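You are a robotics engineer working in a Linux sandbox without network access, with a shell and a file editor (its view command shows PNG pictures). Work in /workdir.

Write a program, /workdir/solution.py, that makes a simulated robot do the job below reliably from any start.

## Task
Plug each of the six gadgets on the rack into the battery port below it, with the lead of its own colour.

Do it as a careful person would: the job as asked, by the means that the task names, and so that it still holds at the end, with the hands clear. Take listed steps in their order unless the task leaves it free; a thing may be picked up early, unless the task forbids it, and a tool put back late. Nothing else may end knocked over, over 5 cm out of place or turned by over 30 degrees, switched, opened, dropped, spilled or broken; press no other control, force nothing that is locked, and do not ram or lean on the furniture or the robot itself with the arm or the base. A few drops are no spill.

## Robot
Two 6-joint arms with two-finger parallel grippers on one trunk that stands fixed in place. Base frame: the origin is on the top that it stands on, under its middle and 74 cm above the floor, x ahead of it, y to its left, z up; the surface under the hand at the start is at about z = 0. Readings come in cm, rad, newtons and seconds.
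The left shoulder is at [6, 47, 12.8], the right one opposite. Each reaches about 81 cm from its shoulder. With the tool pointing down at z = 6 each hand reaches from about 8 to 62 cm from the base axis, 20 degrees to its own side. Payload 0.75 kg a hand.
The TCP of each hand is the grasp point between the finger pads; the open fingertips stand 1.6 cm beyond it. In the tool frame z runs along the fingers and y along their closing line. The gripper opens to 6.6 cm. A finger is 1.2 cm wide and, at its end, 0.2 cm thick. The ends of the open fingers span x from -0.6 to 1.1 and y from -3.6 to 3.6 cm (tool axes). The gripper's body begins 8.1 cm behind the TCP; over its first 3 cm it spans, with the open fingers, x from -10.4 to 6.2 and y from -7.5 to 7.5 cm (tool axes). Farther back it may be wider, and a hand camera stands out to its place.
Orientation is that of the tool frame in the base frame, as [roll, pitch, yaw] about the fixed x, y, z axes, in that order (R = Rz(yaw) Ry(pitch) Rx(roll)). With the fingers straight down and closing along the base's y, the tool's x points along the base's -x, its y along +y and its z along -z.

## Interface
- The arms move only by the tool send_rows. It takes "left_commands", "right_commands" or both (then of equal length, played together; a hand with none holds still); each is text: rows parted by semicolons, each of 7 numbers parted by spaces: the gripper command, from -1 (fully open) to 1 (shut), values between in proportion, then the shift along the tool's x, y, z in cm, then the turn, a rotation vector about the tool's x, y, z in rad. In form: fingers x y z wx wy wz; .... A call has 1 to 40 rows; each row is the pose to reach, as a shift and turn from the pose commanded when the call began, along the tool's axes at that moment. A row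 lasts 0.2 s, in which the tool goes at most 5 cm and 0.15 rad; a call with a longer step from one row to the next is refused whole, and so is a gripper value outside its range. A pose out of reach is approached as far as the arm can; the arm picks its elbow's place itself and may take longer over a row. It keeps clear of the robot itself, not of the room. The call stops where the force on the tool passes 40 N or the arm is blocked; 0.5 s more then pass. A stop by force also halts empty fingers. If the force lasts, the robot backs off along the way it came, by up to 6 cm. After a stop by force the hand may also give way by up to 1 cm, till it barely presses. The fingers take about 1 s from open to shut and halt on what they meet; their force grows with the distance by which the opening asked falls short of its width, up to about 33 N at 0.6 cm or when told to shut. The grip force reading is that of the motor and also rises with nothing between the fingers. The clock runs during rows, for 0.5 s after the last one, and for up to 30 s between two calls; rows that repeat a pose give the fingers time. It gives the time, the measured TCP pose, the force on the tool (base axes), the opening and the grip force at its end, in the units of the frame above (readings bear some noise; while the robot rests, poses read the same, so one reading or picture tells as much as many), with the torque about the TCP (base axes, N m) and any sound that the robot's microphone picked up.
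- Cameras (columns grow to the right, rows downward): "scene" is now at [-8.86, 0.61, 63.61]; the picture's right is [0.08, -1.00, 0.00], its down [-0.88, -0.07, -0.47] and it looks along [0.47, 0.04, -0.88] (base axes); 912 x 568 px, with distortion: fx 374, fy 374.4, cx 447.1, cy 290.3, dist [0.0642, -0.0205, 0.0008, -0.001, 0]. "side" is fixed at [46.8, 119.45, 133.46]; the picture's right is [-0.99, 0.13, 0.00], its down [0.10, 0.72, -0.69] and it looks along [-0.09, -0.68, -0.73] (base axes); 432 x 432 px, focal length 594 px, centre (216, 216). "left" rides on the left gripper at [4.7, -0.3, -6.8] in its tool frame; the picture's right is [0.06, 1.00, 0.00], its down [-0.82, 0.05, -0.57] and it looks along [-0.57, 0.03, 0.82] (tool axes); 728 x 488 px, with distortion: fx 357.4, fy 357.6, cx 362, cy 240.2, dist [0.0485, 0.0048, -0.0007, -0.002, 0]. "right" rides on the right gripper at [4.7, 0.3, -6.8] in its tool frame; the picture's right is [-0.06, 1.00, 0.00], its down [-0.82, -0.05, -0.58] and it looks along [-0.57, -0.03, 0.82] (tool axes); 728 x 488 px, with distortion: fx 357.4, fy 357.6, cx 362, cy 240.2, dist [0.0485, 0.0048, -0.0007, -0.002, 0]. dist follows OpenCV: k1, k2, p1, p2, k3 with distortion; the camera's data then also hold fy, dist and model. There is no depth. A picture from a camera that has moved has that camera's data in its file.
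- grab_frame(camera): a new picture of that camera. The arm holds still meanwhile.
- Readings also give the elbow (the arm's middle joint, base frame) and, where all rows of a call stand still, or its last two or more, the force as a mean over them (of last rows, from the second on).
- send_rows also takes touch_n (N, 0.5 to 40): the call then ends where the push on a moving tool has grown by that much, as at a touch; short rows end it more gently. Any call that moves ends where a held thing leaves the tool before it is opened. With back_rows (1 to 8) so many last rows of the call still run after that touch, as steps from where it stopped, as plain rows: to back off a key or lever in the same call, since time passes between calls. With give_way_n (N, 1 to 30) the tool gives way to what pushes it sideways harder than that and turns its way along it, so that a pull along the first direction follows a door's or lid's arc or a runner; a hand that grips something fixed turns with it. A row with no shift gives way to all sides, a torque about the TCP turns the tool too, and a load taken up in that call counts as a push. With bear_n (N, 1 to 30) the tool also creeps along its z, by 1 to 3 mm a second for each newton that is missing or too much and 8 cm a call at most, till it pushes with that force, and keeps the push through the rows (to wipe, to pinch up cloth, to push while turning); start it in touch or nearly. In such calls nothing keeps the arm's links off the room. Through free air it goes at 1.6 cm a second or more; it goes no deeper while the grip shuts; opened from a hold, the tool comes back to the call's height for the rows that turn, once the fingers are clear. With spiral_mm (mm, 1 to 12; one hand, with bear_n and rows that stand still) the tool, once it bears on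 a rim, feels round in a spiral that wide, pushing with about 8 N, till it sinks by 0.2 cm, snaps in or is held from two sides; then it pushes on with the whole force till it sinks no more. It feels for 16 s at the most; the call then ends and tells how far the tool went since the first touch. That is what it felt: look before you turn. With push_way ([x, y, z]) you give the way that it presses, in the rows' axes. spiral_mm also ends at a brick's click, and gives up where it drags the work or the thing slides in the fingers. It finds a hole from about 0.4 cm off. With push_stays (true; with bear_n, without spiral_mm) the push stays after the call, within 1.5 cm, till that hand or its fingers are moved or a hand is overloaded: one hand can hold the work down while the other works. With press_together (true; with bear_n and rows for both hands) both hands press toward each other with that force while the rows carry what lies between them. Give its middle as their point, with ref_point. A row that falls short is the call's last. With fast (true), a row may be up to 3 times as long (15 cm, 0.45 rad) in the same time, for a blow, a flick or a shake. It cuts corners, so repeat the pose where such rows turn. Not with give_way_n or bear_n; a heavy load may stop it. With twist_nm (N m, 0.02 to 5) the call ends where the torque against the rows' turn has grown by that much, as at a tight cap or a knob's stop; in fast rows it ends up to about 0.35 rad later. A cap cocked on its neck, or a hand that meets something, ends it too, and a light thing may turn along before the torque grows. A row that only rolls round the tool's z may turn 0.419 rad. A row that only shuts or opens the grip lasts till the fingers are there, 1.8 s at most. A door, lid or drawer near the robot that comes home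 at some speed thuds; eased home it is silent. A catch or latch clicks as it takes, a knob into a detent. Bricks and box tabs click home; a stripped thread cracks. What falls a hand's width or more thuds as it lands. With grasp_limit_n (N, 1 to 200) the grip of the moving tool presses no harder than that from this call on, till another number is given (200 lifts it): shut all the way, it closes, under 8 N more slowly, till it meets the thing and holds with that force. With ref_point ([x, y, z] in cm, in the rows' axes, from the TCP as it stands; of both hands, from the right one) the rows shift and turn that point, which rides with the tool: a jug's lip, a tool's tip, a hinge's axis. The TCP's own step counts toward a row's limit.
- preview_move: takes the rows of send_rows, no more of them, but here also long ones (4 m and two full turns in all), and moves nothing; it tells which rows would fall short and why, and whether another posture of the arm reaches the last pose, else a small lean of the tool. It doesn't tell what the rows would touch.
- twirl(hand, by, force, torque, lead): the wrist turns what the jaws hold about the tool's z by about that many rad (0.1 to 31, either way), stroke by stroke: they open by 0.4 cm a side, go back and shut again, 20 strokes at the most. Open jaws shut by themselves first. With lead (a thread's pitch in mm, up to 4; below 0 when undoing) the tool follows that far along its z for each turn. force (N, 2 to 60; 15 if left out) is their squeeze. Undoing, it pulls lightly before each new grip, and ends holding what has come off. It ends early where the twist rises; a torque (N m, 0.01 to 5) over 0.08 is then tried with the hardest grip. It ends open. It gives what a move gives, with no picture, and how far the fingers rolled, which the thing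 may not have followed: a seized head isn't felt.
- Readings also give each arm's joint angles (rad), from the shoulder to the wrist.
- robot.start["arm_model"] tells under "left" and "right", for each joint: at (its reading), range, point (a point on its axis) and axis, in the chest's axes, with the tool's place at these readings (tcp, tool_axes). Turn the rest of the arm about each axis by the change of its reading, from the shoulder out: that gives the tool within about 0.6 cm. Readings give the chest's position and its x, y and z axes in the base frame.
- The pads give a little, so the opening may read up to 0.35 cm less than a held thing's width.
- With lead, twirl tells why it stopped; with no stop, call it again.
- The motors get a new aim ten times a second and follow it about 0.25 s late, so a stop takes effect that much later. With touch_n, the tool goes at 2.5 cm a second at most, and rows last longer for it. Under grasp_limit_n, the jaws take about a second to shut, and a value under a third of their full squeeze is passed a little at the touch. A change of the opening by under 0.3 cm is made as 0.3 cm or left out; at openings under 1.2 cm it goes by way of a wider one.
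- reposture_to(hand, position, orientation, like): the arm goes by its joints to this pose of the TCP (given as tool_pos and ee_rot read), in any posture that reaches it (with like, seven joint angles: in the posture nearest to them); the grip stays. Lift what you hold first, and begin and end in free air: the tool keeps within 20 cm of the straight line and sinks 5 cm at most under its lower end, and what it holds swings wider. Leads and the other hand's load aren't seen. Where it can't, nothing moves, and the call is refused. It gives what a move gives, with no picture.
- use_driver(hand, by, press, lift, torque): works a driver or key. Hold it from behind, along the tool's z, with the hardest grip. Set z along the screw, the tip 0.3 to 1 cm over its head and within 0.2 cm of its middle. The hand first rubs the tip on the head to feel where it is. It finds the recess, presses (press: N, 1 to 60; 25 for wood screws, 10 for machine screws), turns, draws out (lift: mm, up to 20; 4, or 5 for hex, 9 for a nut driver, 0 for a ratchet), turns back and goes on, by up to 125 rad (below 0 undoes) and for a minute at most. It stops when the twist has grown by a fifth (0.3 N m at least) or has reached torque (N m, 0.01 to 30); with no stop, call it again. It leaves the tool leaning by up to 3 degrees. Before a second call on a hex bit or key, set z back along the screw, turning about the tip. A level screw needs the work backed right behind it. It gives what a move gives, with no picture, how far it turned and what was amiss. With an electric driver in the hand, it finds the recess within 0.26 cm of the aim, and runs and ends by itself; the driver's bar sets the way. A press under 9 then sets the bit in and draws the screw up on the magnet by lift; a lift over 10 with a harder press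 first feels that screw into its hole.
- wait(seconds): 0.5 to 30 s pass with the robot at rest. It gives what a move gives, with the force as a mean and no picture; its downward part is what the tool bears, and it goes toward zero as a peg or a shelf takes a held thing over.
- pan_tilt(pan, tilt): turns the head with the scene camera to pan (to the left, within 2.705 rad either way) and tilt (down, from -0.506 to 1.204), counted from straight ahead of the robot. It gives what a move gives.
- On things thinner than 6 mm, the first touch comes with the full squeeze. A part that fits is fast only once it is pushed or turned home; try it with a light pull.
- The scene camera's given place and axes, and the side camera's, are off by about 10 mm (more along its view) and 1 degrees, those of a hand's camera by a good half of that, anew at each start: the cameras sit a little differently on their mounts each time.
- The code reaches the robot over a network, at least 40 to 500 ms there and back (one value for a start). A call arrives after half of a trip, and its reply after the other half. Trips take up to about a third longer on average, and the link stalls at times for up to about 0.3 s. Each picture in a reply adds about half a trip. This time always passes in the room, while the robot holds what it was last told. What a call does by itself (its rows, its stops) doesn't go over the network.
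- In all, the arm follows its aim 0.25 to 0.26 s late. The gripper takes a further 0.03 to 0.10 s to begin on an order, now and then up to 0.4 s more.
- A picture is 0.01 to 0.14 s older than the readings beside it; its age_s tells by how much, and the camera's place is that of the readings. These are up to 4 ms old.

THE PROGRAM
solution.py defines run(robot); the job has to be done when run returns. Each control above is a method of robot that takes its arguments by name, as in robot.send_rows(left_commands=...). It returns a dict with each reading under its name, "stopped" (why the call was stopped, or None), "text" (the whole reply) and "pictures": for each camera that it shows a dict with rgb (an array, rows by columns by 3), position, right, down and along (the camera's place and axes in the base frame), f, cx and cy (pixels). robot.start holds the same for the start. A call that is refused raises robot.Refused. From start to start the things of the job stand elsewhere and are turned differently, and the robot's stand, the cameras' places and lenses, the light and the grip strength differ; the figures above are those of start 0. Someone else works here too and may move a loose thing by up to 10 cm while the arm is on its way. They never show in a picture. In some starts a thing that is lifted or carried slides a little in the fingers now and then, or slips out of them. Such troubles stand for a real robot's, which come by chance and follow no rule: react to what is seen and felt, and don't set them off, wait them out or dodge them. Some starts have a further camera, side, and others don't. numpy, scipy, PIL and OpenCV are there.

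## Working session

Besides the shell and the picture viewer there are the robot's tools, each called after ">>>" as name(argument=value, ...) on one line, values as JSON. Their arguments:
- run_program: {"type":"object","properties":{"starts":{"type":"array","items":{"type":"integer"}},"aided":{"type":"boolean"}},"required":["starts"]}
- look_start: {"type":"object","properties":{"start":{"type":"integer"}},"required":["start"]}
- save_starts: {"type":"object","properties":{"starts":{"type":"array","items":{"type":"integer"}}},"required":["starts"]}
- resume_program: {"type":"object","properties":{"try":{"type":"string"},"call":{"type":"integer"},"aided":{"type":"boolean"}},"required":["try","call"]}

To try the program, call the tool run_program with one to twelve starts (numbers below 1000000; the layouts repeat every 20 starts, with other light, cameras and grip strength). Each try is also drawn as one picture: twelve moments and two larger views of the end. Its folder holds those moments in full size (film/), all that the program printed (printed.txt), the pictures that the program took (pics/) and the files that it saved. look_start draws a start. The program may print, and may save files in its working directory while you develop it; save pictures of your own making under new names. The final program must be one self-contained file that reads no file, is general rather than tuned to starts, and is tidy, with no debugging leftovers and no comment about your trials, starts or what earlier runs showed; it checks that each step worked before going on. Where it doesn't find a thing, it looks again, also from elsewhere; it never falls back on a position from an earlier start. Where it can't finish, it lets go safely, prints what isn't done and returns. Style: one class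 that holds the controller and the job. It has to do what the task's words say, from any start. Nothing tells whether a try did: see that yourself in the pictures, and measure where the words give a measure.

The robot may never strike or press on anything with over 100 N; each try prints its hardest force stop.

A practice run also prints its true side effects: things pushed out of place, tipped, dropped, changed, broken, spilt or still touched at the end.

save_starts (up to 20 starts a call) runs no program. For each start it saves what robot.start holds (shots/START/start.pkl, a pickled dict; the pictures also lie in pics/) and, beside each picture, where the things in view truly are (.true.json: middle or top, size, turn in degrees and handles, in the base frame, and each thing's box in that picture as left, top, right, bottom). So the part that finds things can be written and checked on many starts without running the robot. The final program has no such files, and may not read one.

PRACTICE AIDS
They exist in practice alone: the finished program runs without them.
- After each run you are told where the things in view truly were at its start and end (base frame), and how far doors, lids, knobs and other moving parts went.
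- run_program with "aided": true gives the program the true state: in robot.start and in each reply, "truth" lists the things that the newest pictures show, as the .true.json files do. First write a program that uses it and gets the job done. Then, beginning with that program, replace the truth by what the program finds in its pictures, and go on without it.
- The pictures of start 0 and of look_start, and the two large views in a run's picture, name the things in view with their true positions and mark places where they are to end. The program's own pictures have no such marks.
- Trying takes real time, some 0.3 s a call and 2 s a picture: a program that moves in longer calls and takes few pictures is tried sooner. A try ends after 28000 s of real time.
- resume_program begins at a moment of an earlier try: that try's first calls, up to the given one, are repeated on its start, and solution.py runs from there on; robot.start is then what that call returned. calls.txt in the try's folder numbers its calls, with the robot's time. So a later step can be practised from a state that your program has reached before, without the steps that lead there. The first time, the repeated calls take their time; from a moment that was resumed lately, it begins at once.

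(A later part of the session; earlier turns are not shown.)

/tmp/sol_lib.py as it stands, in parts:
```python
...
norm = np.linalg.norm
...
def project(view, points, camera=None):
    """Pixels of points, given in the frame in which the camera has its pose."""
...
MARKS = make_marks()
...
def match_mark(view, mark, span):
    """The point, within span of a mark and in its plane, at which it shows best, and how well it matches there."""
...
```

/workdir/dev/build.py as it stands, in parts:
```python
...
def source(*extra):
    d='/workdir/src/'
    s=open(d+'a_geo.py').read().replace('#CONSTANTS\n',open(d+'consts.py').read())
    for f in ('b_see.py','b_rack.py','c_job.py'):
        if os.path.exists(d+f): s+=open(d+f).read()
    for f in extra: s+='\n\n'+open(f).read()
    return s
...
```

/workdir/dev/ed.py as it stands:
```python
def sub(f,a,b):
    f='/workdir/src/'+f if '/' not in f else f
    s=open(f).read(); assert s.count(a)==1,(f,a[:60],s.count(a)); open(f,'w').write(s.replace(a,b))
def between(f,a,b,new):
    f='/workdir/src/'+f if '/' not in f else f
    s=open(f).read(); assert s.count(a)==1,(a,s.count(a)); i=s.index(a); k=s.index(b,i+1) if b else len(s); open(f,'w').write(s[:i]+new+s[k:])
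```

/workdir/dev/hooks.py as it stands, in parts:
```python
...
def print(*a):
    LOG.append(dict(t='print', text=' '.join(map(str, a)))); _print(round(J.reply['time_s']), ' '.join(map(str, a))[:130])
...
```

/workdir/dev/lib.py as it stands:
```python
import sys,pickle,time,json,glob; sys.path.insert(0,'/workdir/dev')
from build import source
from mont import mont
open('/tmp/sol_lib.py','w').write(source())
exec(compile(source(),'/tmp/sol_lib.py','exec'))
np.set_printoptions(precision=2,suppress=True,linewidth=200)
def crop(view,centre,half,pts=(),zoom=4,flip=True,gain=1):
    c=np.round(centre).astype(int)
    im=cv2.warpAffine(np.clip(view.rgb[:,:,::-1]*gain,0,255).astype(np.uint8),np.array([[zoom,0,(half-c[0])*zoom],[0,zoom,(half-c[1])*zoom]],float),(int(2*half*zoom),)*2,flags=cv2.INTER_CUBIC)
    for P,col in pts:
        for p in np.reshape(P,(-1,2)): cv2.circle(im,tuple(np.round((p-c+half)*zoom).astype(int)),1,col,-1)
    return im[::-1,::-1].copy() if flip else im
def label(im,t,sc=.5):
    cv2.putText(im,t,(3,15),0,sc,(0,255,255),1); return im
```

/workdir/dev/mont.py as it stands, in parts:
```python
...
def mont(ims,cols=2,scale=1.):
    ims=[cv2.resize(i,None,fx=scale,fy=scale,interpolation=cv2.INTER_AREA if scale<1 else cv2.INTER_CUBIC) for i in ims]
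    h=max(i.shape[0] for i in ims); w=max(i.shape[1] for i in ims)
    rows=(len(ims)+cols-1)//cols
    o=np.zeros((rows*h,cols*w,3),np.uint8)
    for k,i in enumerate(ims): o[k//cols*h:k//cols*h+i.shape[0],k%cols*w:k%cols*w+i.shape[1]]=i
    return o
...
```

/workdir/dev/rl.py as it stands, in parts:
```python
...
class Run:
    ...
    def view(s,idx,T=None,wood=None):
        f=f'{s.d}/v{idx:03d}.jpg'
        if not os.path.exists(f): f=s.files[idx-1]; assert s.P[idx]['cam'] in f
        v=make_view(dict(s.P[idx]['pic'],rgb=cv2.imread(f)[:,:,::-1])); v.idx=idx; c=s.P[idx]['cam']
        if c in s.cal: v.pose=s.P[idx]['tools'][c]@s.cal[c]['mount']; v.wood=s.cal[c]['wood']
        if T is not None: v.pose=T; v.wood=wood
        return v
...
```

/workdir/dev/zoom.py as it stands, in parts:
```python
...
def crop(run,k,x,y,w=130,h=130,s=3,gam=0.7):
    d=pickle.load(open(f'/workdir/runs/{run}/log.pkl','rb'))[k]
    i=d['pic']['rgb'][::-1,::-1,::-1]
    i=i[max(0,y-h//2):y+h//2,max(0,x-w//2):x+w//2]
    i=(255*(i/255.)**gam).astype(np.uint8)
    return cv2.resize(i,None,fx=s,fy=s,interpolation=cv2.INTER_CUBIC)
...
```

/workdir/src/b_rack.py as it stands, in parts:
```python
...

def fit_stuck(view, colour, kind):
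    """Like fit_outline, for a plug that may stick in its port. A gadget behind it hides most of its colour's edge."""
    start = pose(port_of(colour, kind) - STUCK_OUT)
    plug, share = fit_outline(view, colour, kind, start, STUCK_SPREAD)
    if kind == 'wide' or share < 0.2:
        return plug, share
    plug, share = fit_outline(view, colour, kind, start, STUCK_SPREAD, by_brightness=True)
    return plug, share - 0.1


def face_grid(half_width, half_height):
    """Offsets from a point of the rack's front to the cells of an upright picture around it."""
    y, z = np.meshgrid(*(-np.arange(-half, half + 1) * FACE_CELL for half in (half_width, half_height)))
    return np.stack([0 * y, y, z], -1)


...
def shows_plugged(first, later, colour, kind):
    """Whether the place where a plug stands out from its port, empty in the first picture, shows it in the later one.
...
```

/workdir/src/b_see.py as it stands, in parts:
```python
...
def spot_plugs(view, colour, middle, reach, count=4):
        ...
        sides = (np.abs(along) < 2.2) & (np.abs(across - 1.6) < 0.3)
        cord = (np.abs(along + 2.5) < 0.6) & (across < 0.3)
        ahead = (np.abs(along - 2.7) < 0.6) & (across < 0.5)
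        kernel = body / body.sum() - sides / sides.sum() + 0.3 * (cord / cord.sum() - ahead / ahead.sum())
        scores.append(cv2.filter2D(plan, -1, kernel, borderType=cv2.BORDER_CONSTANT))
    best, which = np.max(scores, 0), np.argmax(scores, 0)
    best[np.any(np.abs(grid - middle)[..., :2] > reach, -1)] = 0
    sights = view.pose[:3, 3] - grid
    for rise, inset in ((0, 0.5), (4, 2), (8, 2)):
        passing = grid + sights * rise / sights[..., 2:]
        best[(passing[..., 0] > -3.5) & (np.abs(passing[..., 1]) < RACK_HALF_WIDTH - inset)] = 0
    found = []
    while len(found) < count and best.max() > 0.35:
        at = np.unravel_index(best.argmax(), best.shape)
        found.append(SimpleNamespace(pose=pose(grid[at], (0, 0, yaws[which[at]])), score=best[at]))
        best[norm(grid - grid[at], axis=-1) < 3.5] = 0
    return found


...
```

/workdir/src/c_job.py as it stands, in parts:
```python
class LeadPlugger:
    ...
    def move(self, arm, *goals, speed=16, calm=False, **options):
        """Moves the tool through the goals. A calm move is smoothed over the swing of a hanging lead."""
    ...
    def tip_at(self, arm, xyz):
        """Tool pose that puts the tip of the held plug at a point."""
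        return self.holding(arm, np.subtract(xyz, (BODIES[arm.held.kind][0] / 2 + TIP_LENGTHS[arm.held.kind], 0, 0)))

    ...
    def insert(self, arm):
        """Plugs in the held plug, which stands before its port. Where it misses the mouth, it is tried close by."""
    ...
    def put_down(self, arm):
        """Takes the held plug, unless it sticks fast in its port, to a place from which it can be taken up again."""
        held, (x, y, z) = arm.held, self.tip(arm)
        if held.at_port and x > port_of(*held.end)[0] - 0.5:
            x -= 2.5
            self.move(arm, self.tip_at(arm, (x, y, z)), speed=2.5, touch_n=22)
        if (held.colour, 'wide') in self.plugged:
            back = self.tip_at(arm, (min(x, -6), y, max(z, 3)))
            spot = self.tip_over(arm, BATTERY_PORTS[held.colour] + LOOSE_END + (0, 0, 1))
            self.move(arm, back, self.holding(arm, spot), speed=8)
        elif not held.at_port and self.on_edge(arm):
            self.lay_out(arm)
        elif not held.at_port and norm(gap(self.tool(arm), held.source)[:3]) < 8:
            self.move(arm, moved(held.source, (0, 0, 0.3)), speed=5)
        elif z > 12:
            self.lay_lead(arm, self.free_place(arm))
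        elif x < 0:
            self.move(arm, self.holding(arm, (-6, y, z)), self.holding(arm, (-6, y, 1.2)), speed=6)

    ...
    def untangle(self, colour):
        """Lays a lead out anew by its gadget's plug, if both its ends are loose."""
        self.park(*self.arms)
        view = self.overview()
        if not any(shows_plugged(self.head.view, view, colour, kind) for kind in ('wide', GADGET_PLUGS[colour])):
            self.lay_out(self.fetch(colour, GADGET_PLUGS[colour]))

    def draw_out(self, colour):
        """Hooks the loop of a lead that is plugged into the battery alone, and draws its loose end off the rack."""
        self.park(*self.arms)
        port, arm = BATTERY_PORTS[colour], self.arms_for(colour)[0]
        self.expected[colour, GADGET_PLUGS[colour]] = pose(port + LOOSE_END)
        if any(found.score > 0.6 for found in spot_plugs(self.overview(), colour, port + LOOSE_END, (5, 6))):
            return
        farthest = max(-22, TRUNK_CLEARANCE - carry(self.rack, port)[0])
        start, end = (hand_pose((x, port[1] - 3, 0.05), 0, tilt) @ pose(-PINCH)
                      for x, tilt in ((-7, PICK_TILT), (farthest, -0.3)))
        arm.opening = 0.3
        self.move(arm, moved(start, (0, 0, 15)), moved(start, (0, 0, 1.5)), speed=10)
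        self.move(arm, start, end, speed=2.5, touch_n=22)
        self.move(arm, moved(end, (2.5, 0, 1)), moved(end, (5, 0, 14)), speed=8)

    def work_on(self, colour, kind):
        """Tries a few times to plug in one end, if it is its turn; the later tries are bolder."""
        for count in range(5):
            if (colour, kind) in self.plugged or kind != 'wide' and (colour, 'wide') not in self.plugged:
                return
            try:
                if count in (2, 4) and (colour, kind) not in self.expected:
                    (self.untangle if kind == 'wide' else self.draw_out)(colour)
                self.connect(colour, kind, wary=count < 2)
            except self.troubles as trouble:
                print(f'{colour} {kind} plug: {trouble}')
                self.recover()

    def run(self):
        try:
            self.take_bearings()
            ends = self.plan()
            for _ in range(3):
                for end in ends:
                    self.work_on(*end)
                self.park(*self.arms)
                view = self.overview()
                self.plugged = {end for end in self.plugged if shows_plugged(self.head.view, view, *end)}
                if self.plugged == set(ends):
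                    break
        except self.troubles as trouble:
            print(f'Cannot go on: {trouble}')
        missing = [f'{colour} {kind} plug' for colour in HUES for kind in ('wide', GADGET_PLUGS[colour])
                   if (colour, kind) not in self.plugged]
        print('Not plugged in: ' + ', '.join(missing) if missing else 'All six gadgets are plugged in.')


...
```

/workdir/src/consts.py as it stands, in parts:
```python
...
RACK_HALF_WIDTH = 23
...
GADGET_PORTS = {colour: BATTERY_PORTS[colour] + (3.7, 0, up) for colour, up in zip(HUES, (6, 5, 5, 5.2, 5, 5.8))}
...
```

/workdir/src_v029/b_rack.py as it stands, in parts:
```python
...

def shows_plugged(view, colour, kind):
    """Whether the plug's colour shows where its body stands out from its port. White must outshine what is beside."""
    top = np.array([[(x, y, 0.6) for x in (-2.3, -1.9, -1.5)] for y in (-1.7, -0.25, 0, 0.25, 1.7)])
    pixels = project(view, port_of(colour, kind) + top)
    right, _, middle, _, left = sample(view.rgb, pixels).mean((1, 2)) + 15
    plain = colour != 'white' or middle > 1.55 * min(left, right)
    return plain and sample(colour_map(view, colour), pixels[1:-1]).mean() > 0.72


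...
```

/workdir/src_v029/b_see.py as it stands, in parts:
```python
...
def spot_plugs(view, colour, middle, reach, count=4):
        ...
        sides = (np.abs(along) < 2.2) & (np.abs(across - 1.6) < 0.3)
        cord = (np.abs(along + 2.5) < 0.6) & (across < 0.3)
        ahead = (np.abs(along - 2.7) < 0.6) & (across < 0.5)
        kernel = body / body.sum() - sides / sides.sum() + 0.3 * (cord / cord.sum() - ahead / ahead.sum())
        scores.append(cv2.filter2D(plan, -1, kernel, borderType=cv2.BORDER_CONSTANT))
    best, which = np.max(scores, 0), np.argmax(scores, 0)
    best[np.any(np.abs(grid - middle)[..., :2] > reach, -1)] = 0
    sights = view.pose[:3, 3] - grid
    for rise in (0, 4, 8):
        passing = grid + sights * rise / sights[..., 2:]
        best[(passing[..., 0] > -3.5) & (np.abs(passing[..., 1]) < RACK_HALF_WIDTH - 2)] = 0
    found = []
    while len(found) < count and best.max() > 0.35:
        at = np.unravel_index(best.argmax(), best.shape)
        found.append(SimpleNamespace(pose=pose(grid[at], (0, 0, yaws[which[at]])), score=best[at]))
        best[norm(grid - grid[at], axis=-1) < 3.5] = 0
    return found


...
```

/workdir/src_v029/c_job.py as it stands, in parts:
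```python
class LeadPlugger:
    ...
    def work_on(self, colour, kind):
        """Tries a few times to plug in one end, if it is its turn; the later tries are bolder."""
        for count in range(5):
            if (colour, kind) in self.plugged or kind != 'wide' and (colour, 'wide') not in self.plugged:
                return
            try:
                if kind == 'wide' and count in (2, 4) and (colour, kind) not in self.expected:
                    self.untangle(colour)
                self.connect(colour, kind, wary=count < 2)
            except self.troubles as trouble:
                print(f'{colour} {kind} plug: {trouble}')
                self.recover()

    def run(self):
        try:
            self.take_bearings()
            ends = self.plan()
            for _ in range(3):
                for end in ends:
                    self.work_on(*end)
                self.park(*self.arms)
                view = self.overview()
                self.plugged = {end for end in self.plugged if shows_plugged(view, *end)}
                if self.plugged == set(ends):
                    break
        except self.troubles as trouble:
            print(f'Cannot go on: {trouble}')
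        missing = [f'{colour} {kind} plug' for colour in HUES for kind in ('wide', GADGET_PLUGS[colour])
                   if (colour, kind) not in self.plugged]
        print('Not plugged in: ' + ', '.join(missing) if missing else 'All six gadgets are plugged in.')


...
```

View /workdir/pics/ends.png

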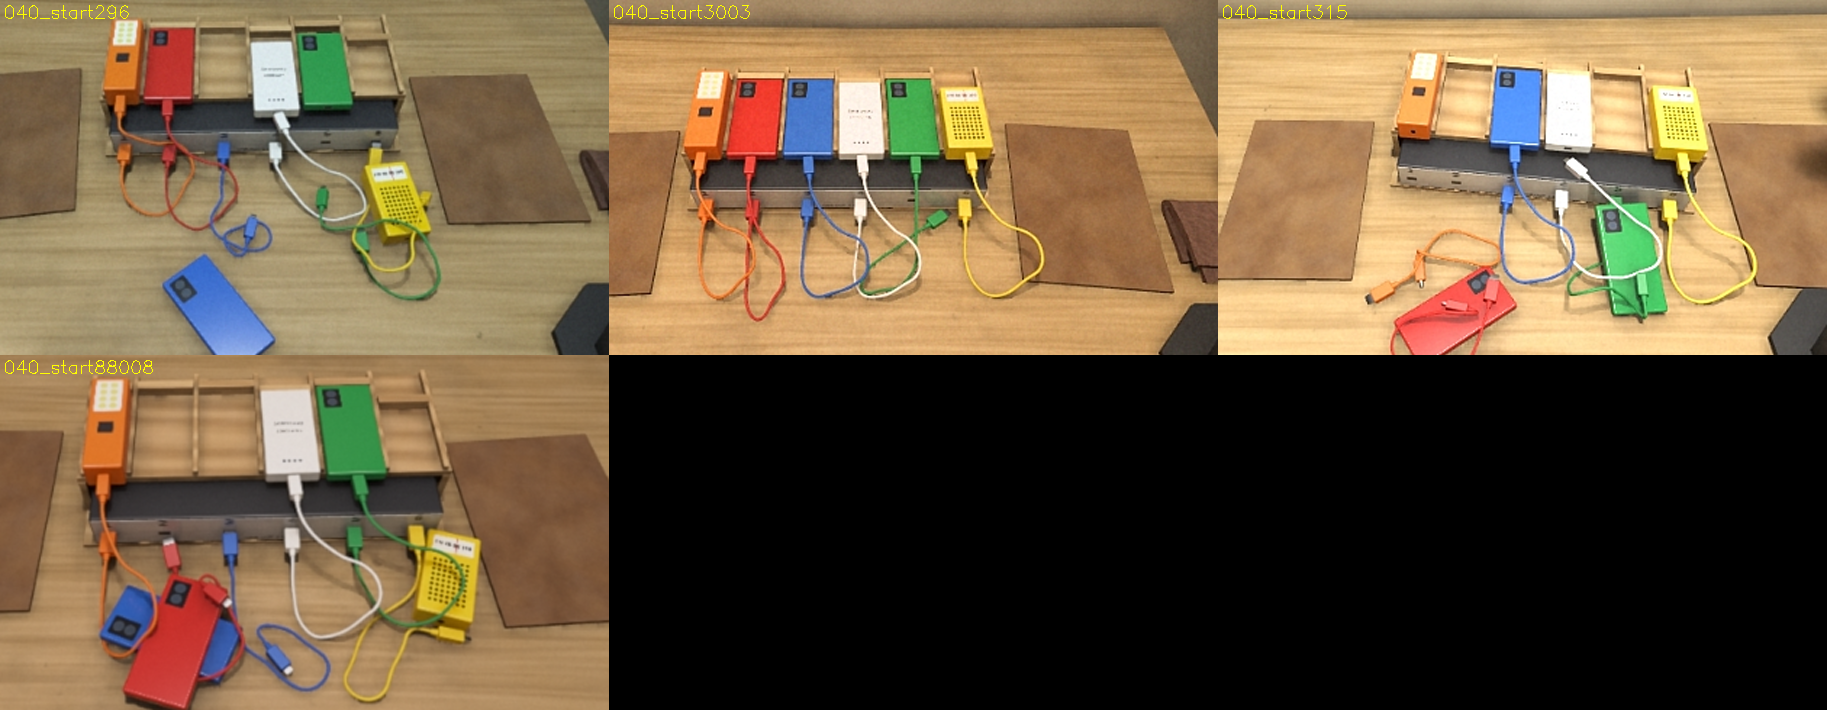

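```bash
cd /workdir && ls runs/040_start296/pics | sed -n 1,400p | tr '\n' ' ' | cut -c1-2500; echo; sed -n 1,5p runs/040_start296/calls.txt; awk '{print}' runs/040_start296/calls.txt | awk -F'[ ,]+' '{print}' | grep -nE " (28[0-9]|29[0-9]|30[0-9]|31[0-9])\.[0-9]" | cut -c1-160 | head -40; cat dev/pics.py
```

```text
000_left.json 000_left.png 000_right.json 000_right.png 000_scene.json 000_scene.png 000_side.json 000_side.png 008_scene.json 008_scene.png 010_left.json 010_left.png 013_left.json 013_left.png 015_left.json 015_left.png 017_left.json 017_left.png 020_left.json 020_left.png 022_left.json 022_left.png 024_left.json 024_left.png 027_left.json 027_left.png 031_right.json 031_right.png 033_right.json 033_right.png 035_right.json 035_right.png 038_right.json 038_right.png 040_right.json 040_right.png 043_right.json 043_right.png 045_right.json 045_right.png 048_right.json 048_right.png 050_scene.json 050_scene.png 051_scene.json 051_scene.png 052_scene.json 052_scene.png 054_right.json 054_right.png 057_right.json 057_right.png 063_right.json 063_right.png 074_scene.json 074_scene.png 076_left.json 076_left.png 079_left.json 079_left.png 085_left.json 085_left.png 091_scene.json 091_scene.png 092_left.json 092_left.png 1001_left.json 1001_left.png 1003_left.json 1003_left.png 1008_left.json 1008_left.png 1010_scene.json 1010_scene.png 1011_left.json 1011_left.png 1022_scene.json 1022_scene.png 1024_left.json 1024_left.png 1026_scene.json 1026_scene.png 1028_left.json 1028_left.png 1030_left.json 1030_left.png 1035_left.json 1035_left.png 1037_scene.json 1037_scene.png 1038_left.json 1038_left.png 1055_scene.json 1055_scene.png 1057_left.json 1057_left.png 1059_scene.json 1059_scene.png 1061_left.json 1061_left.png 1063_left.json 1063_left.png 1068_left.json 1068_left.png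 1070_scene.json 1070_scene.png 1071_left.json 1071_left.png 1082_scene.json 1082_scene.png 1084_left.json 1084_left.png 1086_scene.json 1086_scene.png 1088_left.json 1088_left.png 1090_left.json 1090_left.png 1095_left.json 1095_left.png 1097_scene.json 1097_scene.png 1098_left.json 1098_left.png 1109_scene.json 1109_scene.png 1111_left.json 1111_left.png 1113_left.json 1113_left.png 1123_scene.json 1123_scene.png 1125_left.json 1125_left.png 1127_left.json 1127_left.png 1132_left.json 1132_left.png 1134_scene.json 1134_scene.png 1135_left.json 1135_left.png 1150_scene.json 1150_scene.png 1151_scene.json 1151_scene.png 1153_left.json 1153_left.png 1155_left.json 1155_left.png 1157_left.json 1157_left.png 1160_scene.json 1160_scene.png 1162_left.json 1162_left.png 1164_left.json 1164_left.png 1166_left.json 1166_left.png 1169_scene.json 1169_scene.png 1170_scene.json 1170_scene.png 1172_right.json 1172_right.png 1174_scene.json 1174_scene.png 1176_left.json 1176_left.png 1178_left.json 1178_lef

1 2.5 s send_rows
2 3.6 s reposture_to
3 6.3 s send_rows
4 7.2 s reposture_to
5 8.5 s pan_tilt
148:148 282.2 s send_rows
149:149 282.4 s grab_frame
150:150 283.1 s grab_frame
151:151 284.7 s send_rows
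152:152 286.0 s send_rows
153:153 287.1 s send_rows
154:154 288.3 s send_rows
155:155 289.6 s send_rows
156:156 290.7 s send_rows
157:157 291.8 s send_rows
158:158 294.3 s send_rows
159:159 295.7 s send_rows
160:160 297.6 s send_rows
161:161 300.9 s send_rows
162:162 302.4 s send_rows
163:163 304.5 s send_rows
164:164 304.7 s grab_frame
165:165 306.2 s reposture_to
166:166 308.1 s send_rows
167:167 309.0 s reposture_to
168:168 309.3 s grab_frame
169:169 312.2 s send_rows
170:170 312.4 s grab_frame
171:171 315.5 s send_rows
172:172 315.7 s grab_frame
173:173 317.6 s send_rows
174:174 317.8 s grab_frame
175:175 319.8 s send_rows
from rl import *
ims=[]
for a in sys.argv[2:]:
    r,ids=a.split(':'); R=Run(r.replace('_','_start'))
    for i in ids.split(','):
        v=R.view(int(i)); im=v.rgb[:,:,::-1].astype(np.uint8)
        im=im[::-1,::-1].copy() if R.P[int(i)]['cam']!='scene' else cv2.resize(im[170:495,215:700],(728,488),interpolation=cv2.INTER_CUBIC)
        ims.append(label(im,f'{r} {i}',.7))
cv2.imwrite('/workdir/pics/h.png',mont(ims,3,float(sys.argv[1])))
```

```bash
cd /workdir && ls runs/040_start296/pics | grep png | sort -n | awk -F_ '$1>=145 && $1<=175' | tr '\n' ' '; cd dev; python3 pics.py 0.8 040_296:149,150,164,168,170; cat rl.py hooks.py full.py
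```

```text
166_scene.png 168_right.png 170_right.png 175_right.png from lib import *
import os
KIND={v:k for k,v in BODIES.items()}
class Run:
    def __init__(s,d):
        s.d=d=d if '/' in d else glob.glob(f'/workdir/runs/{d}')[0]; s.name=os.path.basename(d).replace('start','')
        s.L=pickle.load(open(d+'/log.pkl','rb')); s.P={l['idx']:l for l in s.L if l['t']=='pic'}
        s.files=sorted([f for f in glob.glob(d+'/pics/*.png')+glob.glob(d+'/pics/*.jpg') if not os.path.basename(f).startswith('000')],key=lambda f:int(os.path.basename(f).split('_')[0]))
        s.cal={l['arm']:l for l in s.L if l['t']=='cal'}; s.fits=[l for l in s.L if l['t']=='fit']
    def view(s,idx,T=None,wood=None):
        f=f'{s.d}/v{idx:03d}.jpg'
        if not os.path.exists(f): f=s.files[idx-1]; assert s.P[idx]['cam'] in f
        v=make_view(dict(s.P[idx]['pic'],rgb=cv2.imread(f)[:,:,::-1])); v.idx=idx; c=s.P[idx]['cam']
        if c in s.cal: v.pose=s.P[idx]['tools'][c]@s.cal[c]['mount']; v.wood=s.cal[c]['wood']
        if T is not None: v.pose=T; v.wood=wood
        return v
def fitcrop(v,colour,size,T,text,half=75,zoom=2):
    o=plug_outline(size,carry(inv(T),v.pose[:3,3]),colour=='white'); off,pl=plug_edges(v,colour,T,o,.12)
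    return label(crop(v,project(v,T[:3,3]),half,[(project(v,carry(T,o[0]+o[1]*off[:,None]))[pl>.2],(255,0,255)),(project(v,carry(T,o[0])),(255,255,0))],zoom),text)
import pickle, time, traceback
np.set_printoptions(precision=2, suppress=True, linewidth=200)
LOG = []
_print = print
def print(*a):
    LOG.append(dict(t='print', text=' '.join(map(str, a)))); _print(round(J.reply['time_s']), ' '.join(map(str, a))[:130])
_fit_plug = fit_outline
def fit_outline(v, colour, kind, start, spread, *a, **k):
    r = _fit_plug(v, colour, kind, start, spread, *a, **k)
    LOG.append(dict(t='fit', views=[(v.idx, v.pose, v.wood)], colour=colour, size=BODIES[kind], start=start, spread=spread, pose=r[0], share=r[1], by=[f.name for f in traceback.extract_stack()[:-1] if f.name[0] != '<' and f.name not in ('fit_plug', 'fit')][-1]))
    return r
class Logged(LeadPlugger):
    n = 0
    truth = {}
    def grab(self, camera):
        r = self.robot.grab_frame(camera=camera); v = make_view(r['pictures'][camera]); self.n += 1; v.idx = self.n
        self.truth = {t['name']: t for t in r.get('truth', [])}
        LOG.append(dict(t='pic', idx=self.n, cam=camera, pic={k: x for k, x in r['pictures'][camera].items() if k != 'rgb'}, truth=self.truth, keys=list(r), heard=r.get('heard'), time=self.reply['time_s'],
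                        tools={a.name: self.tool(a) for a in self.arms}, q={a.name: a.q for a in self.arms}, width={a.name: a.width for a in self.arms}))
        return v
    def send(self, arm, aims, **o):
        q0, a0 = arm.q, arm.aim
        try: return super().send(arm, aims, **o)
        finally:
            LOG.append(dict(t='send', arm=arm.name, q0=q0, q=arm.q, aim0=a0, aims=aims[-4:], known=arm.aim_known, tool=self.tool(arm), o=o, held=arm.held and arm.held.pose,
                            by=[f.name for f in traceback.extract_stack() if f.name not in ('send', 'move', 'press', 'set_fingers')][-1],
                            reply={k: x for k, x in self.reply.items() if k not in ('pictures', 'truth')}))
    def move(self, arm, *goals, **o):
        r = super().move(arm, *goals, **o)
        LOG[-1]['goal'] = goals[-1]
        return r
    def press(self, arm, goal, force=(0, 0, 0)):
        try: return super().press(arm, goal, force)
        finally: LOG[-1]['force'] = force[0] or min(force[2], 0) / 100; LOG[-1]['goal'] = goal
    def set_on(self, arm, port):
        LOG.append(dict(t='port', port=port)); return super().set_on(arm, port)
    def overview(self, *a):
        v = super().overview(*a); LOG.append(dict(t='over', idx=v.idx, pose=v.pose, rack=self.rack, wood=v.wood)); return v
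    def connect(self, colour, kind, wary):
        LOG.append(dict(t='step', colour=colour, kind=kind, time=self.reply['time_s'])); return super().connect(colour, kind, wary)
    def survey(self, arm):
        super().survey(arm)
        e = self.calibrate(arm)
        LOG.append(dict(t='cal', arm=arm.name, rack=arm.rack, offsets=arm.offsets, mount=arm.mount, chain=arm.chain, wood=arm.wood, scene=self.rack, tips=arm.fingertips, given_mount=arm.given_mount,
                        rms=e.std() * 1.5, errors=arm.errors, sightings=[(v.idx, v.q, p, u) for v, p, u in arm.sightings]))
    def save(self):
        pickle.dump(LOG, open('log.pkl', 'wb'))
def run(robot):
    global J
    J = Logged(robot)
    try: J.run()
    finally: J.save()
```

View /workdir/pics/h.png

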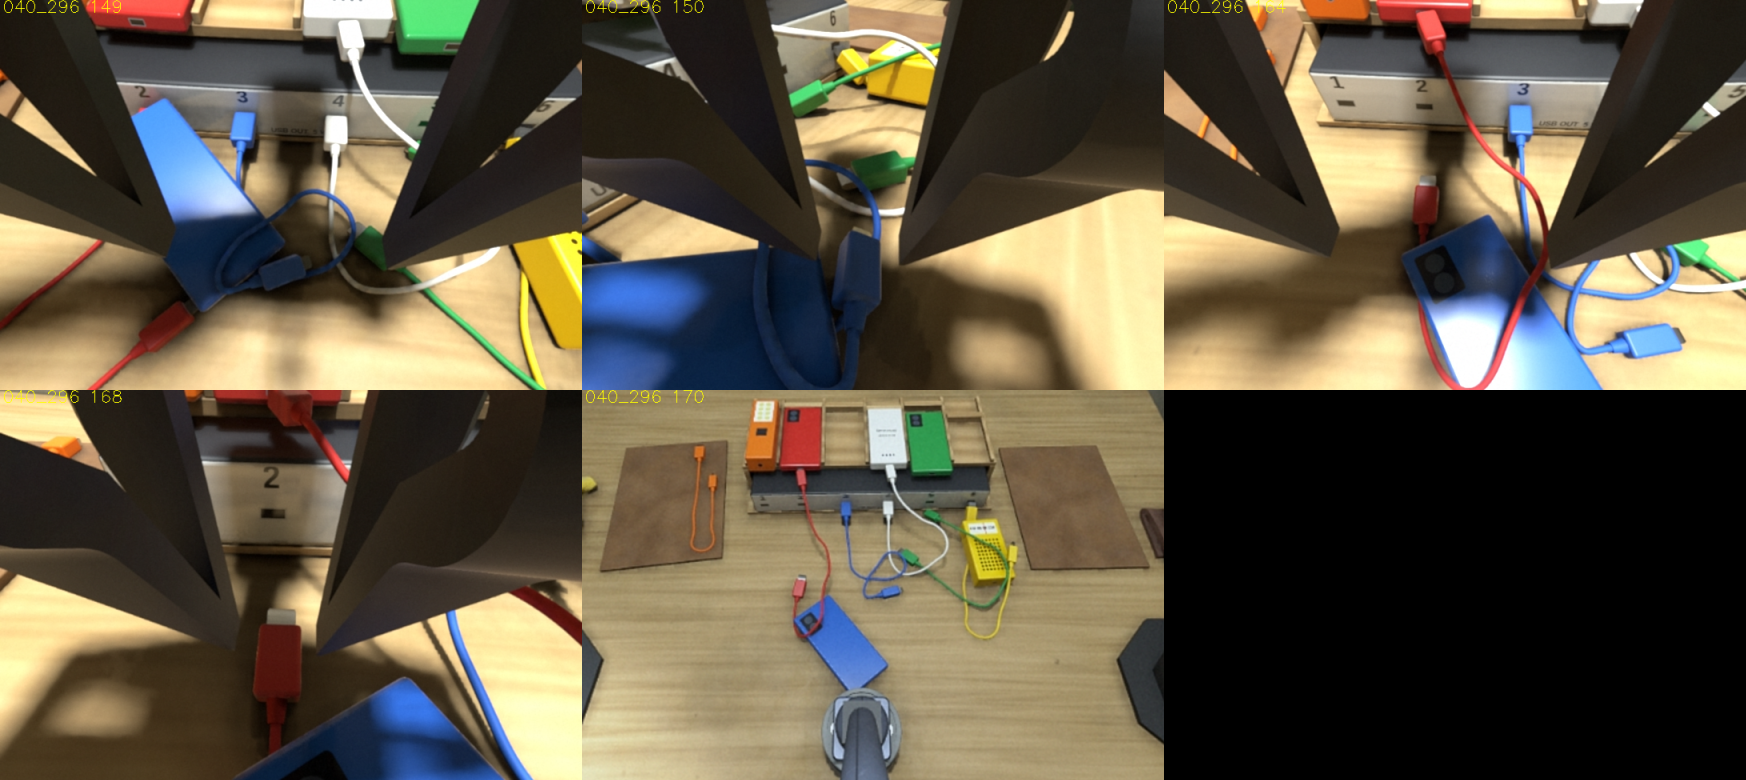

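```bash
cd /workdir/dev; cat > halts.py <<'EOF'
from rl import *
ims=[]
for r,t in (('040_start296',296),('040_start296',921),('040_start315',351),('040_start88008',278)):
    R=Run(r)
    b=[i for i,p in R.P.items() if p['time']<=t][-1:]; a=[i for i,p in R.P.items() if p['time']>t][:2]
    for i in b+a:
        v=R.view(i); im=v.rgb[:,:,::-1].astype(np.uint8)
        im=im[::-1,::-1].copy() if R.P[i]['cam']!='scene' else cv2.resize(im[170:495,215:700],(728,488),interpolation=cv2.INTER_CUBIC)
        ims.append(label(im,f'{r} halt {t} pic {R.P[i]["time"]}',.7))
    for l in R.L:
        if l['t']=='send' and t-4<l['reply']['time_s']<t+12:
            k=l['reply']; print(r,k['time_s'],l['by'],l['tool'][:3,3].round(1),k[l['arm']+'_contact_force'],k.get('heard'),k['stopped'])
cv2.imwrite('/workdir/pics/h.png',mont(ims,3,.75))
EOF
python3 halts.py
```

```text
040_start296 294.3 push_home [  1.5 -17.5  10.1] [-6.7, -1.8, -1.7] None None
040_start296 295.7 push_home [  1.5 -17.5  10.1] [-0.6, 0.7, -0.9] None None
040_start296 297.6 put_down [ -1.  -17.5  10.1] [5.3, 5.5, -0.1] None None
040_start296 300.9 put_down [-11.2 -19.3   5.4] [-2.8, -4.1, 3.3] None stopped in row 12 (right hand): the force on the tool passed its limit at 48 N (the readings are from after the stop); the commanded pose is now the measured one
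040_start296 302.4 let_go [-11.3 -19.2   5.4] [-1.1, -2.9, 1.6] None None
040_start296 304.5 let_go [-13.5 -19.6  16.1] [0.6, -0.6, -4.9] None None
040_start296 919.5 push_home [1.7 4.3 9. ] [-4.8, 0.4, 0.6] None None
040_start296 921.0 push_home [1.8 4.3 9. ] [2.4, -4.6, 3.1] None None
040_start296 923.0 put_down [-0.6  4.4  9. ] [6.9, -12.1, -0.2] None None
040_start296 926.1 put_down [-13.    1.4   2.8] [-2.3, 7.0, 0.6] None None
040_start296 927.5 let_go [-13.    1.2   2.8] [-0.2, 5.2, 1.0] None None
040_start296 929.8 let_go [-16.3   1.2  15.5] [0.8, -2.4, -4.4] None None
040_start296 932.6 hover [-1.7  4.6 13.1] [6.5, -8.7, 1.6] None None
040_start315 347.3 set_on [  1.7 -10.3   9.2] [-5.7, -4.0, -0.8] None None
040_start315 349.7 push_home [  1.9 -10.3   9.3] [-4.4, 3.1, 0.0] None None
040_start315 350.9 push_home [  1.9 -10.3   9.3] [1.8, 2.3, -1.0] None None
040_start315 352.7 put_down [ -0.6 -10.3   9.2] [4.8, 6.3, -2.6] None None
040_start315 355.5 put_down [-12.9 -13.2   3.1] [0.0, -0.2, 2.3] None None
040_start315 356.7 let_go [-12.9 -13.2   3. ] [0.2, 2.6, 2.0] None None
040_start315 358.9 let_go [-15.4 -13.3  15.6] [0.5, 1.5, -3.9] None None
040_start315 361.5 hover [ -1.7 -10.3  12.7] [0.2, 1.2, 2.8] None None
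040_start88008 274.6 set_on [  1.3 -17.5   9.9] [-4.4, -4.7, 0.0] None None
040_start88008 277.1 push_home [  1.6 -17.6  10.1] [-3.6, -0.4, -2.2] None None
040_start88008 278.4 push_home [  1.6 -17.6  10.1] [0.6, 0.5, -1.9] None None
040_start88008 280.3 put_down [ -0.8 -17.7  10.1] [5.3, 6.5, -1.3] None None
040_start88008 283.4 put_down [-12.9 -20.5   3. ] [0.3, 0.4, 3.2] None None
040_start88008 284.7 let_go [-12.8 -20.6   2.9] [-0.4, -0.6, 1.8] None None
040_start88008 287.0 let_go [-15.8 -20.7  15.8] [0.4, 0.5, -4.5] None None
040_start88008 289.7 hover [ -1.8 -17.4  12.8] [-0.8, 0.1, 2.6] None None
```

View /workdir/pics/h.png

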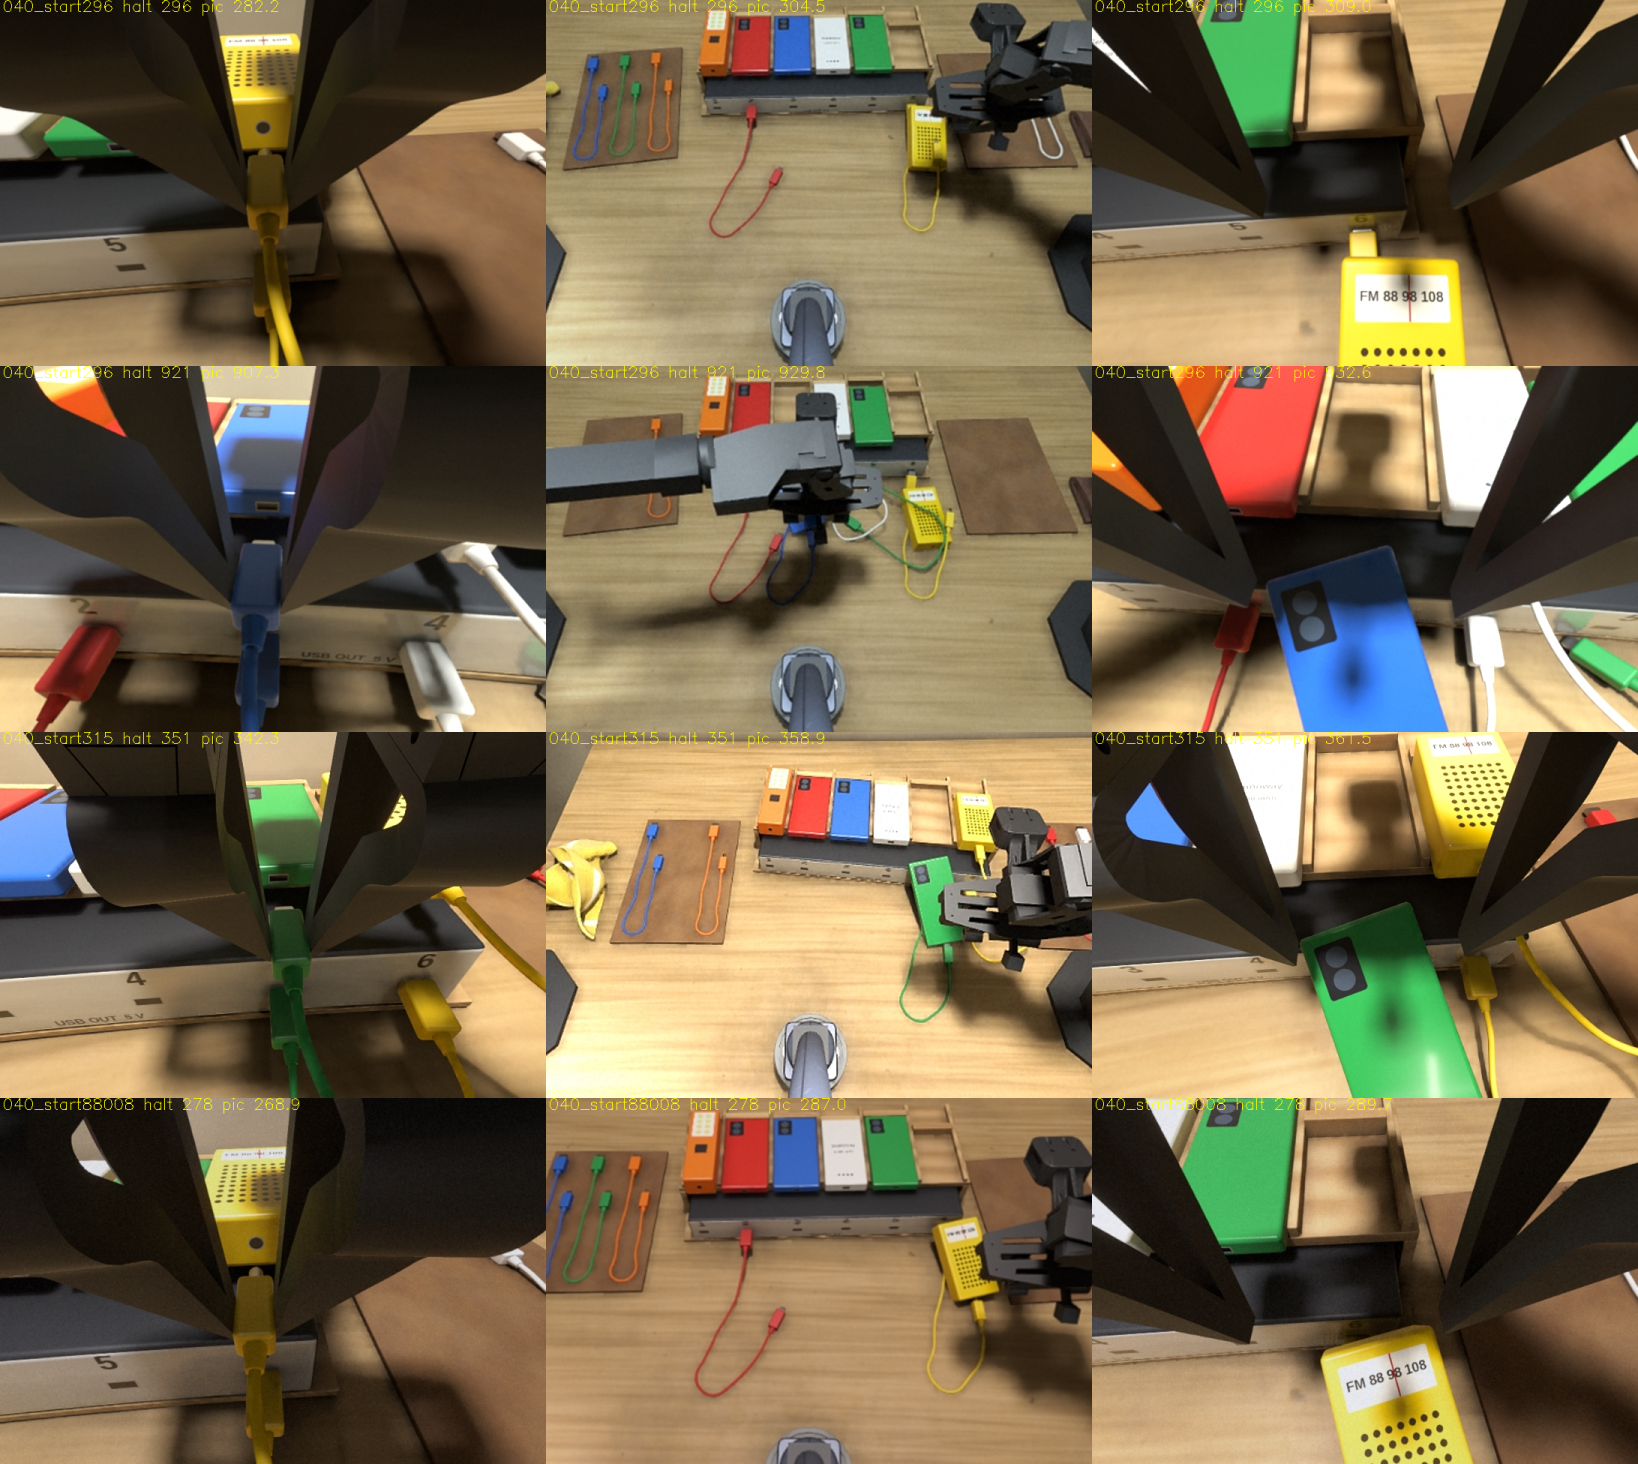

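```bash
cd /workdir && cp -r src src_v040 && python3 - <<'EOF'
import sys; sys.path.insert(0,'dev')
from ed import *
import shutil
between('c_job.py','    def draw_out(self, colour):','    def work_on(','')
sub('c_job.py',"""                if count in (2, 4) and (colour, kind) not in self.expected:
                    (self.untangle if kind == 'wide' else self.draw_out)(colour)
""","""                if kind == 'wide' and count in (2, 4) and (colour, kind) not in self.expected:
                    self.untangle(colour)
""")
sub('c_job.py',"""            x -= 2.5
            self.move(arm, self.tip_at(arm, (x, y, z)), speed=2.5, touch_n=22)
""","""            return
""")
shutil.copy('src_v029/c_job.py','src/c_job.py')
sub('c_job.py',"shows_plugged(view, colour, kind)","shows_plugged(self.head.view, view, colour, kind)")
sub('c_job.py',"shows_plugged(view, *end)","shows_plugged(self.head.view, view, *end)")
shutil.copy('src_v029/consts.py','src/consts.py')
shutil.copy('src_v029/b_see.py','src/b_see.py')
sub('b_see.py',"for rise in (0, 4, 8):","for rise, inset in ((0, 0.5), (4, 2), (8, 2)):")
sub('b_see.py',"< RACK_HALF_WIDTH - 2)] = 0","< RACK_HALF_WIDTH - inset)] = 0")
between('b_rack.py','def fit_stuck(','def face_grid(','')
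EOF
diff -r src_v029 src; python3 dev/build.py; cat dev/lib.py | head -20; for d in runs/*; do if [ -f $d/log.pkl ]; then echo -n "$d:$(ls $d/pics 2>/dev/null | wc -l) "; fi; done
```

```text
diff -r src_v029/b_rack.py src/b_rack.py
144,150c144,156
< def shows_plugged(view, colour, kind):
<     """Whether the plug's colour shows where its body stands out from its port. White must outshine what is beside."""
<     top = np.array([[(x, y, 0.6) for x in (-2.3, -1.9, -1.5)] for y in (-1.7, -0.25, 0, 0.25, 1.7)])
<     pixels = project(view, port_of(colour, kind) + top)
<     right, _, middle, _, left = sample(view.rgb, pixels).mean((1, 2)) + 15
<     plain = colour != 'white' or middle > 1.55 * min(left, right)
<     return plain and sample(colour_map(view, colour), pixels[1:-1]).mean() > 0.72
---
> def shows_plugged(first, later, colour, kind):
>     """Whether the place where a plug stands out from its port, empty in the first picture, shows it in the later one.
> 
>     Glare takes the colour out of a plug, so the look of its gadget's top counts as well.
>     """
>     x, y, z = GADGET_PORTS[colour]
>     top = np.array([[(x + 1.2, y + off, 2 * z - 7.5) for off in (-1, 0, 1)]])
>     body = port_of(colour, kind) + [[(out, off, 0.6) for out, off in product((-2.6, -2.3, -2), (-0.25, 0, 0.25))]]
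>     empty, now = (sample(view.rgb, project(view, body)) for view in (first, later))
>     way = np.median(sample(later.rgb, project(later, top)), 1) - empty
>     like_gadget = np.sum((now - empty) * way, -1) / np.sum(way ** 2 + 1, -1)
>     coloured = sample(colour_map(later, colour), project(later, body)) * (colour != 'white')
>     return np.mean((like_gadget > 0.4) | (coloured > 0.7)) > 0.6
diff -r src_v029/b_see.py src/b_see.py
47c47
<     for rise in (0, 4, 8):
---
>     for rise, inset in ((0, 0.5), (4, 2), (8, 2)):
49c49
<         best[(passing[..., 0] > -3.5) & (np.abs(passing[..., 1]) < RACK_HALF_WIDTH - 2)] = 0
---
>         best[(passing[..., 0] > -3.5) & (np.abs(passing[..., 1]) < RACK_HALF_WIDTH - inset)] = 0
diff -r src_v029/c_job.py src/c_job.py
645c645
<         if not any(shows_plugged(view, colour, kind) for kind in ('wide', GADGET_PLUGS[colour])):
---
>         if not any(shows_plugged(self.head.view, view, colour, kind) for kind in ('wide', GADGET_PLUGS[colour])):
670c670
<                 self.plugged = {end for end in self.plugged if shows_plugged(view, *end)}
---
>                 self.plugged = {end for end in self.plugged if shows_plugged(self.head.view, view, *end)}
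import sys,pickle,time,json,glob; sys.path.insert(0,'/workdir/dev')
from build import source
from mont import mont
open('/tmp/sol_lib.py','w').write(source())
exec(compile(source(),'/tmp/sol_lib.py','exec'))
np.set_printoptions(precision=2,suppress=True,linewidth=200)
def crop(view,centre,half,pts=(),zoom=4,flip=True,gain=1):
    c=np.round(centre).astype(int)
    im=cv2.warpAffine(np.clip(view.rgb[:,:,::-1]*gain,0,255).astype(np.uint8),np.array([[zoom,0,(half-c[0])*zoom],[0,zoom,(half-c[1])*zoom]],float),(int(2*half*zoom),)*2,flags=cv2.INTER_CUBIC)
    for P,col in pts:
        for p in np.reshape(P,(-1,2)): cv2.circle(im,tuple(np.round((p-c+half)*zoom).astype(int)),1,col,-1)
    return im[::-1,::-1].copy() if flip else im
def label(im,t,sc=.5):
    cv2.putText(im,t,(3,15),0,sc,(0,255,255),1); return im
runs/002_start0:0 runs/003_start0:0 runs/004_start0:0 runs/004_start11:0 runs/004_start3:0 runs/004_start8:0 runs/005_start0:0 runs/005_start3:0 runs/007_start0:0 runs/007_start1:0 runs/007_start2:0 runs/007_start3:0 runs/009_start0:0 runs/009_start11:0 runs/009_start18:0 runs/009_start2:0 runs/013_start21:0 runs/013_start26:0 runs/013_start31:0 runs/013_start35:0 runs/013_start37:0 runs/013_start39:0 runs/014_start2:0 runs/014_start21:0 runs/014_start26:0 runs/014_start31:0 runs/014_start37:0 runs/014_start39:0 runs/015_start2:0 runs/015_start26:0 runs/015_start37:0 runs/015_start44:0 runs/015_start45:0 runs/015_start47:0 runs/015_start49:0 runs/015_start50:0 runs/015_start52:0 runs/015_start53:0 runs/015_start54:0 runs/015_start56:0 runs/016_start54:0 runs/016_start60:0 runs/016_start61:0 runs/016_start62:0 runs/016_start64:0 runs/016_start66:0 runs/016_start71:0 runs/016_start72:0 runs/016_start73:0 runs/016_start75:0 runs/016_start77:0 runs/016_start78:0 runs/020_start80:0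 runs/020_start81:0 runs/020_start82:0 runs/020_start83:0 runs/020_start85:0 runs/020_start86:0 runs/020_start87:0 runs/020_start88:0 runs/020_start89:0 runs/020_start90:0 runs/020_start91:0 runs/020_start95:0 runs/022_start78:0 runs/022_start80:0 runs/022_start81:0 runs/022_start82:0 runs/022_start83:0 runs/022_start85:0 runs/022_start87:0 runs/022_start88:0 runs/022_start89:0 runs/022_start90:0 runs/022_start91:0 runs/022_start95:0 runs/023_start112:0 runs/023_start113:0 runs/023_start114:0 runs/023_start115:0 runs/023_start116:0 runs/023_start117:0 runs/023_start118:0 runs/023_start119:0 runs/023_start122:0 runs/023_start124:0 runs/023_start126:0 runs/023_start131:0 runs/024_start124:0 runs/025_start116:0 runs/026_start115:0 runs/027_start113:0 runs/027_start114:0 runs/027_start115:0 runs/027_start116:0 runs/027_start119:0 runs/027_start122:0 runs/027_start124:0 runs/027_start131:0 runs/028_start114:258 runs/028_start122:256 runs/028_start131:270 runs/039_start278:332 runs/039_start296:382 runs/039_start3003:312 runs/039_start302:342 runs/039_start315:338 runs/039_start5228:302 runs/039_start5230:220 runs/039_start5235:316 runs/039_start5239:220 runs/039_start88008:308 runs/040_start296:804 runs/040_start3003:440 runs/040_start315:860 runs/040_start88008:720 
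```

```bash
cd /workdir/dev; cat > portstat.py <<'EOF'
from rl import *
ims=[]; rows=[]
for d in sorted(sum((glob.glob('/workdir/runs/'+p) for p in sys.argv[1:]),[])):
    R=Run(d); step=None; seen=set()
    for k,l in enumerate(R.L):
        if l['t']=='step': step=l; n=0
        if l['t']=='fit' and l['by']=='check_held' and step['kind']!='wide':
            i,T,w=l['views'][0]
            if i in seen or l['start'][2,3]<6.5: continue
            seen.add(i)
            try: v=R.view(i,T,w)
            except Exception as e: continue
            port=GADGET_PORTS[step['colour']]
            m=match_mark(v,min(MARKS,key=lambda mark:norm(mark.at-port)),0.6)[1]
            rows.append((m,R.name,step['colour'],i,n,l['share'],v,port)); n+=1
rows.sort(key=lambda r:r[0])
print(len(rows), np.percentile([r[0] for r in rows],[5,10,25,50,75]))
for r in rows[:48]:
    print(round(float(r[0]),2),*r[1:5],round(r[5],2),end=' | '); ims.append(label(crop(r[6],project(r[6],r[7]),70,zoom=1.5),f'{r[1][4:]} {r[4]} {r[0]:.2f} {r[5]:.2f}'))
cv2.imwrite('/workdir/pics/h.png',mont(ims,8,1))
EOF
python3 portstat.py '028*' '039*' '040_start3003'
```

```text
93 [0.74 0.77 0.84 0.91 0.93]
0.67 039_296 green 79 0 0.85 | 0.71 028_122 white 65 0 0.93 | 0.73 040_3003 red 145 0 0.73 | 0.74 039_278 green 77 0 0.91 | 0.74 028_114 green 73 0 0.91 | 0.74 040_3003 green 87 0 0.95 | 0.75 039_5239 green 53 0 0.96 | 0.76 039_3003 green 59 0 0.95 | 0.76 028_122 green 53 0 0.88 | 0.77 039_302 white 60 0 0.99 | 0.77 039_278 white 89 0 0.95 | 0.77 040_3003 green 68 0 0.93 | 0.77 039_302 green 47 0 0.9 | 0.78 039_296 white 91 0 0.97 | 0.79 039_3003 white 71 0 0.99 | 0.8 040_3003 white 99 0 0.97 | 0.81 039_5228 green 57 0 0.94 | 0.81 039_88008 green 57 0 0.95 | 0.82 039_315 blue 94 0 0.9 | 0.83 028_114 white 90 0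 0.95 | 0.83 039_5230 green 53 0 0.93 | 0.83 039_315 red 110 0 0.95 | 0.83 039_5239 white 65 0 0.98 | 0.84 039_278 red 107 0 0.92 | 0.85 039_5230 white 65 0 0.95 | 0.85 039_315 green 48 0 0.9 | 0.86 028_131 red 116 0 0.88 | 0.86 028_122 red 111 0 0.92 | 0.87 028_131 yellow 52 0 0.88 | 0.87 039_88008 white 69 0 0.95 | 0.87 039_5239 blue 77 0 0.97 | 0.87 028_131 red 118 1 0.91 | 0.87 039_296 red 111 0 0.92 | 0.88 039_5235 blue 93 0 0.87 | 0.88 039_302 red 109 0 0.95 | 0.88 028_131 green 72 0 0.94 | 0.88 039_5235 green 47 0 0.92 | 0.88 039_5235 red 109 0 0.97 | 0.89 039_5235 yellow 31 0 0.98 | 0.89 039_88008 red 101 0 0.89 | 0.89 039_5228 orange 113 0 0.85 | 0.89 039_296 blue 103 0 0.89 | 0.89 028_122 orange 123 0 0.91 | 0.9 039_5228 red 87 0 0.88 | 0.9 039_315 yellow 32 0 0.95 | 0.9 039_278 orange 120 0 0.96 | 0.91 028_122 blue 91 0 0.93 | 0.91 039_88008 blue 81 0 0.87 | 
```

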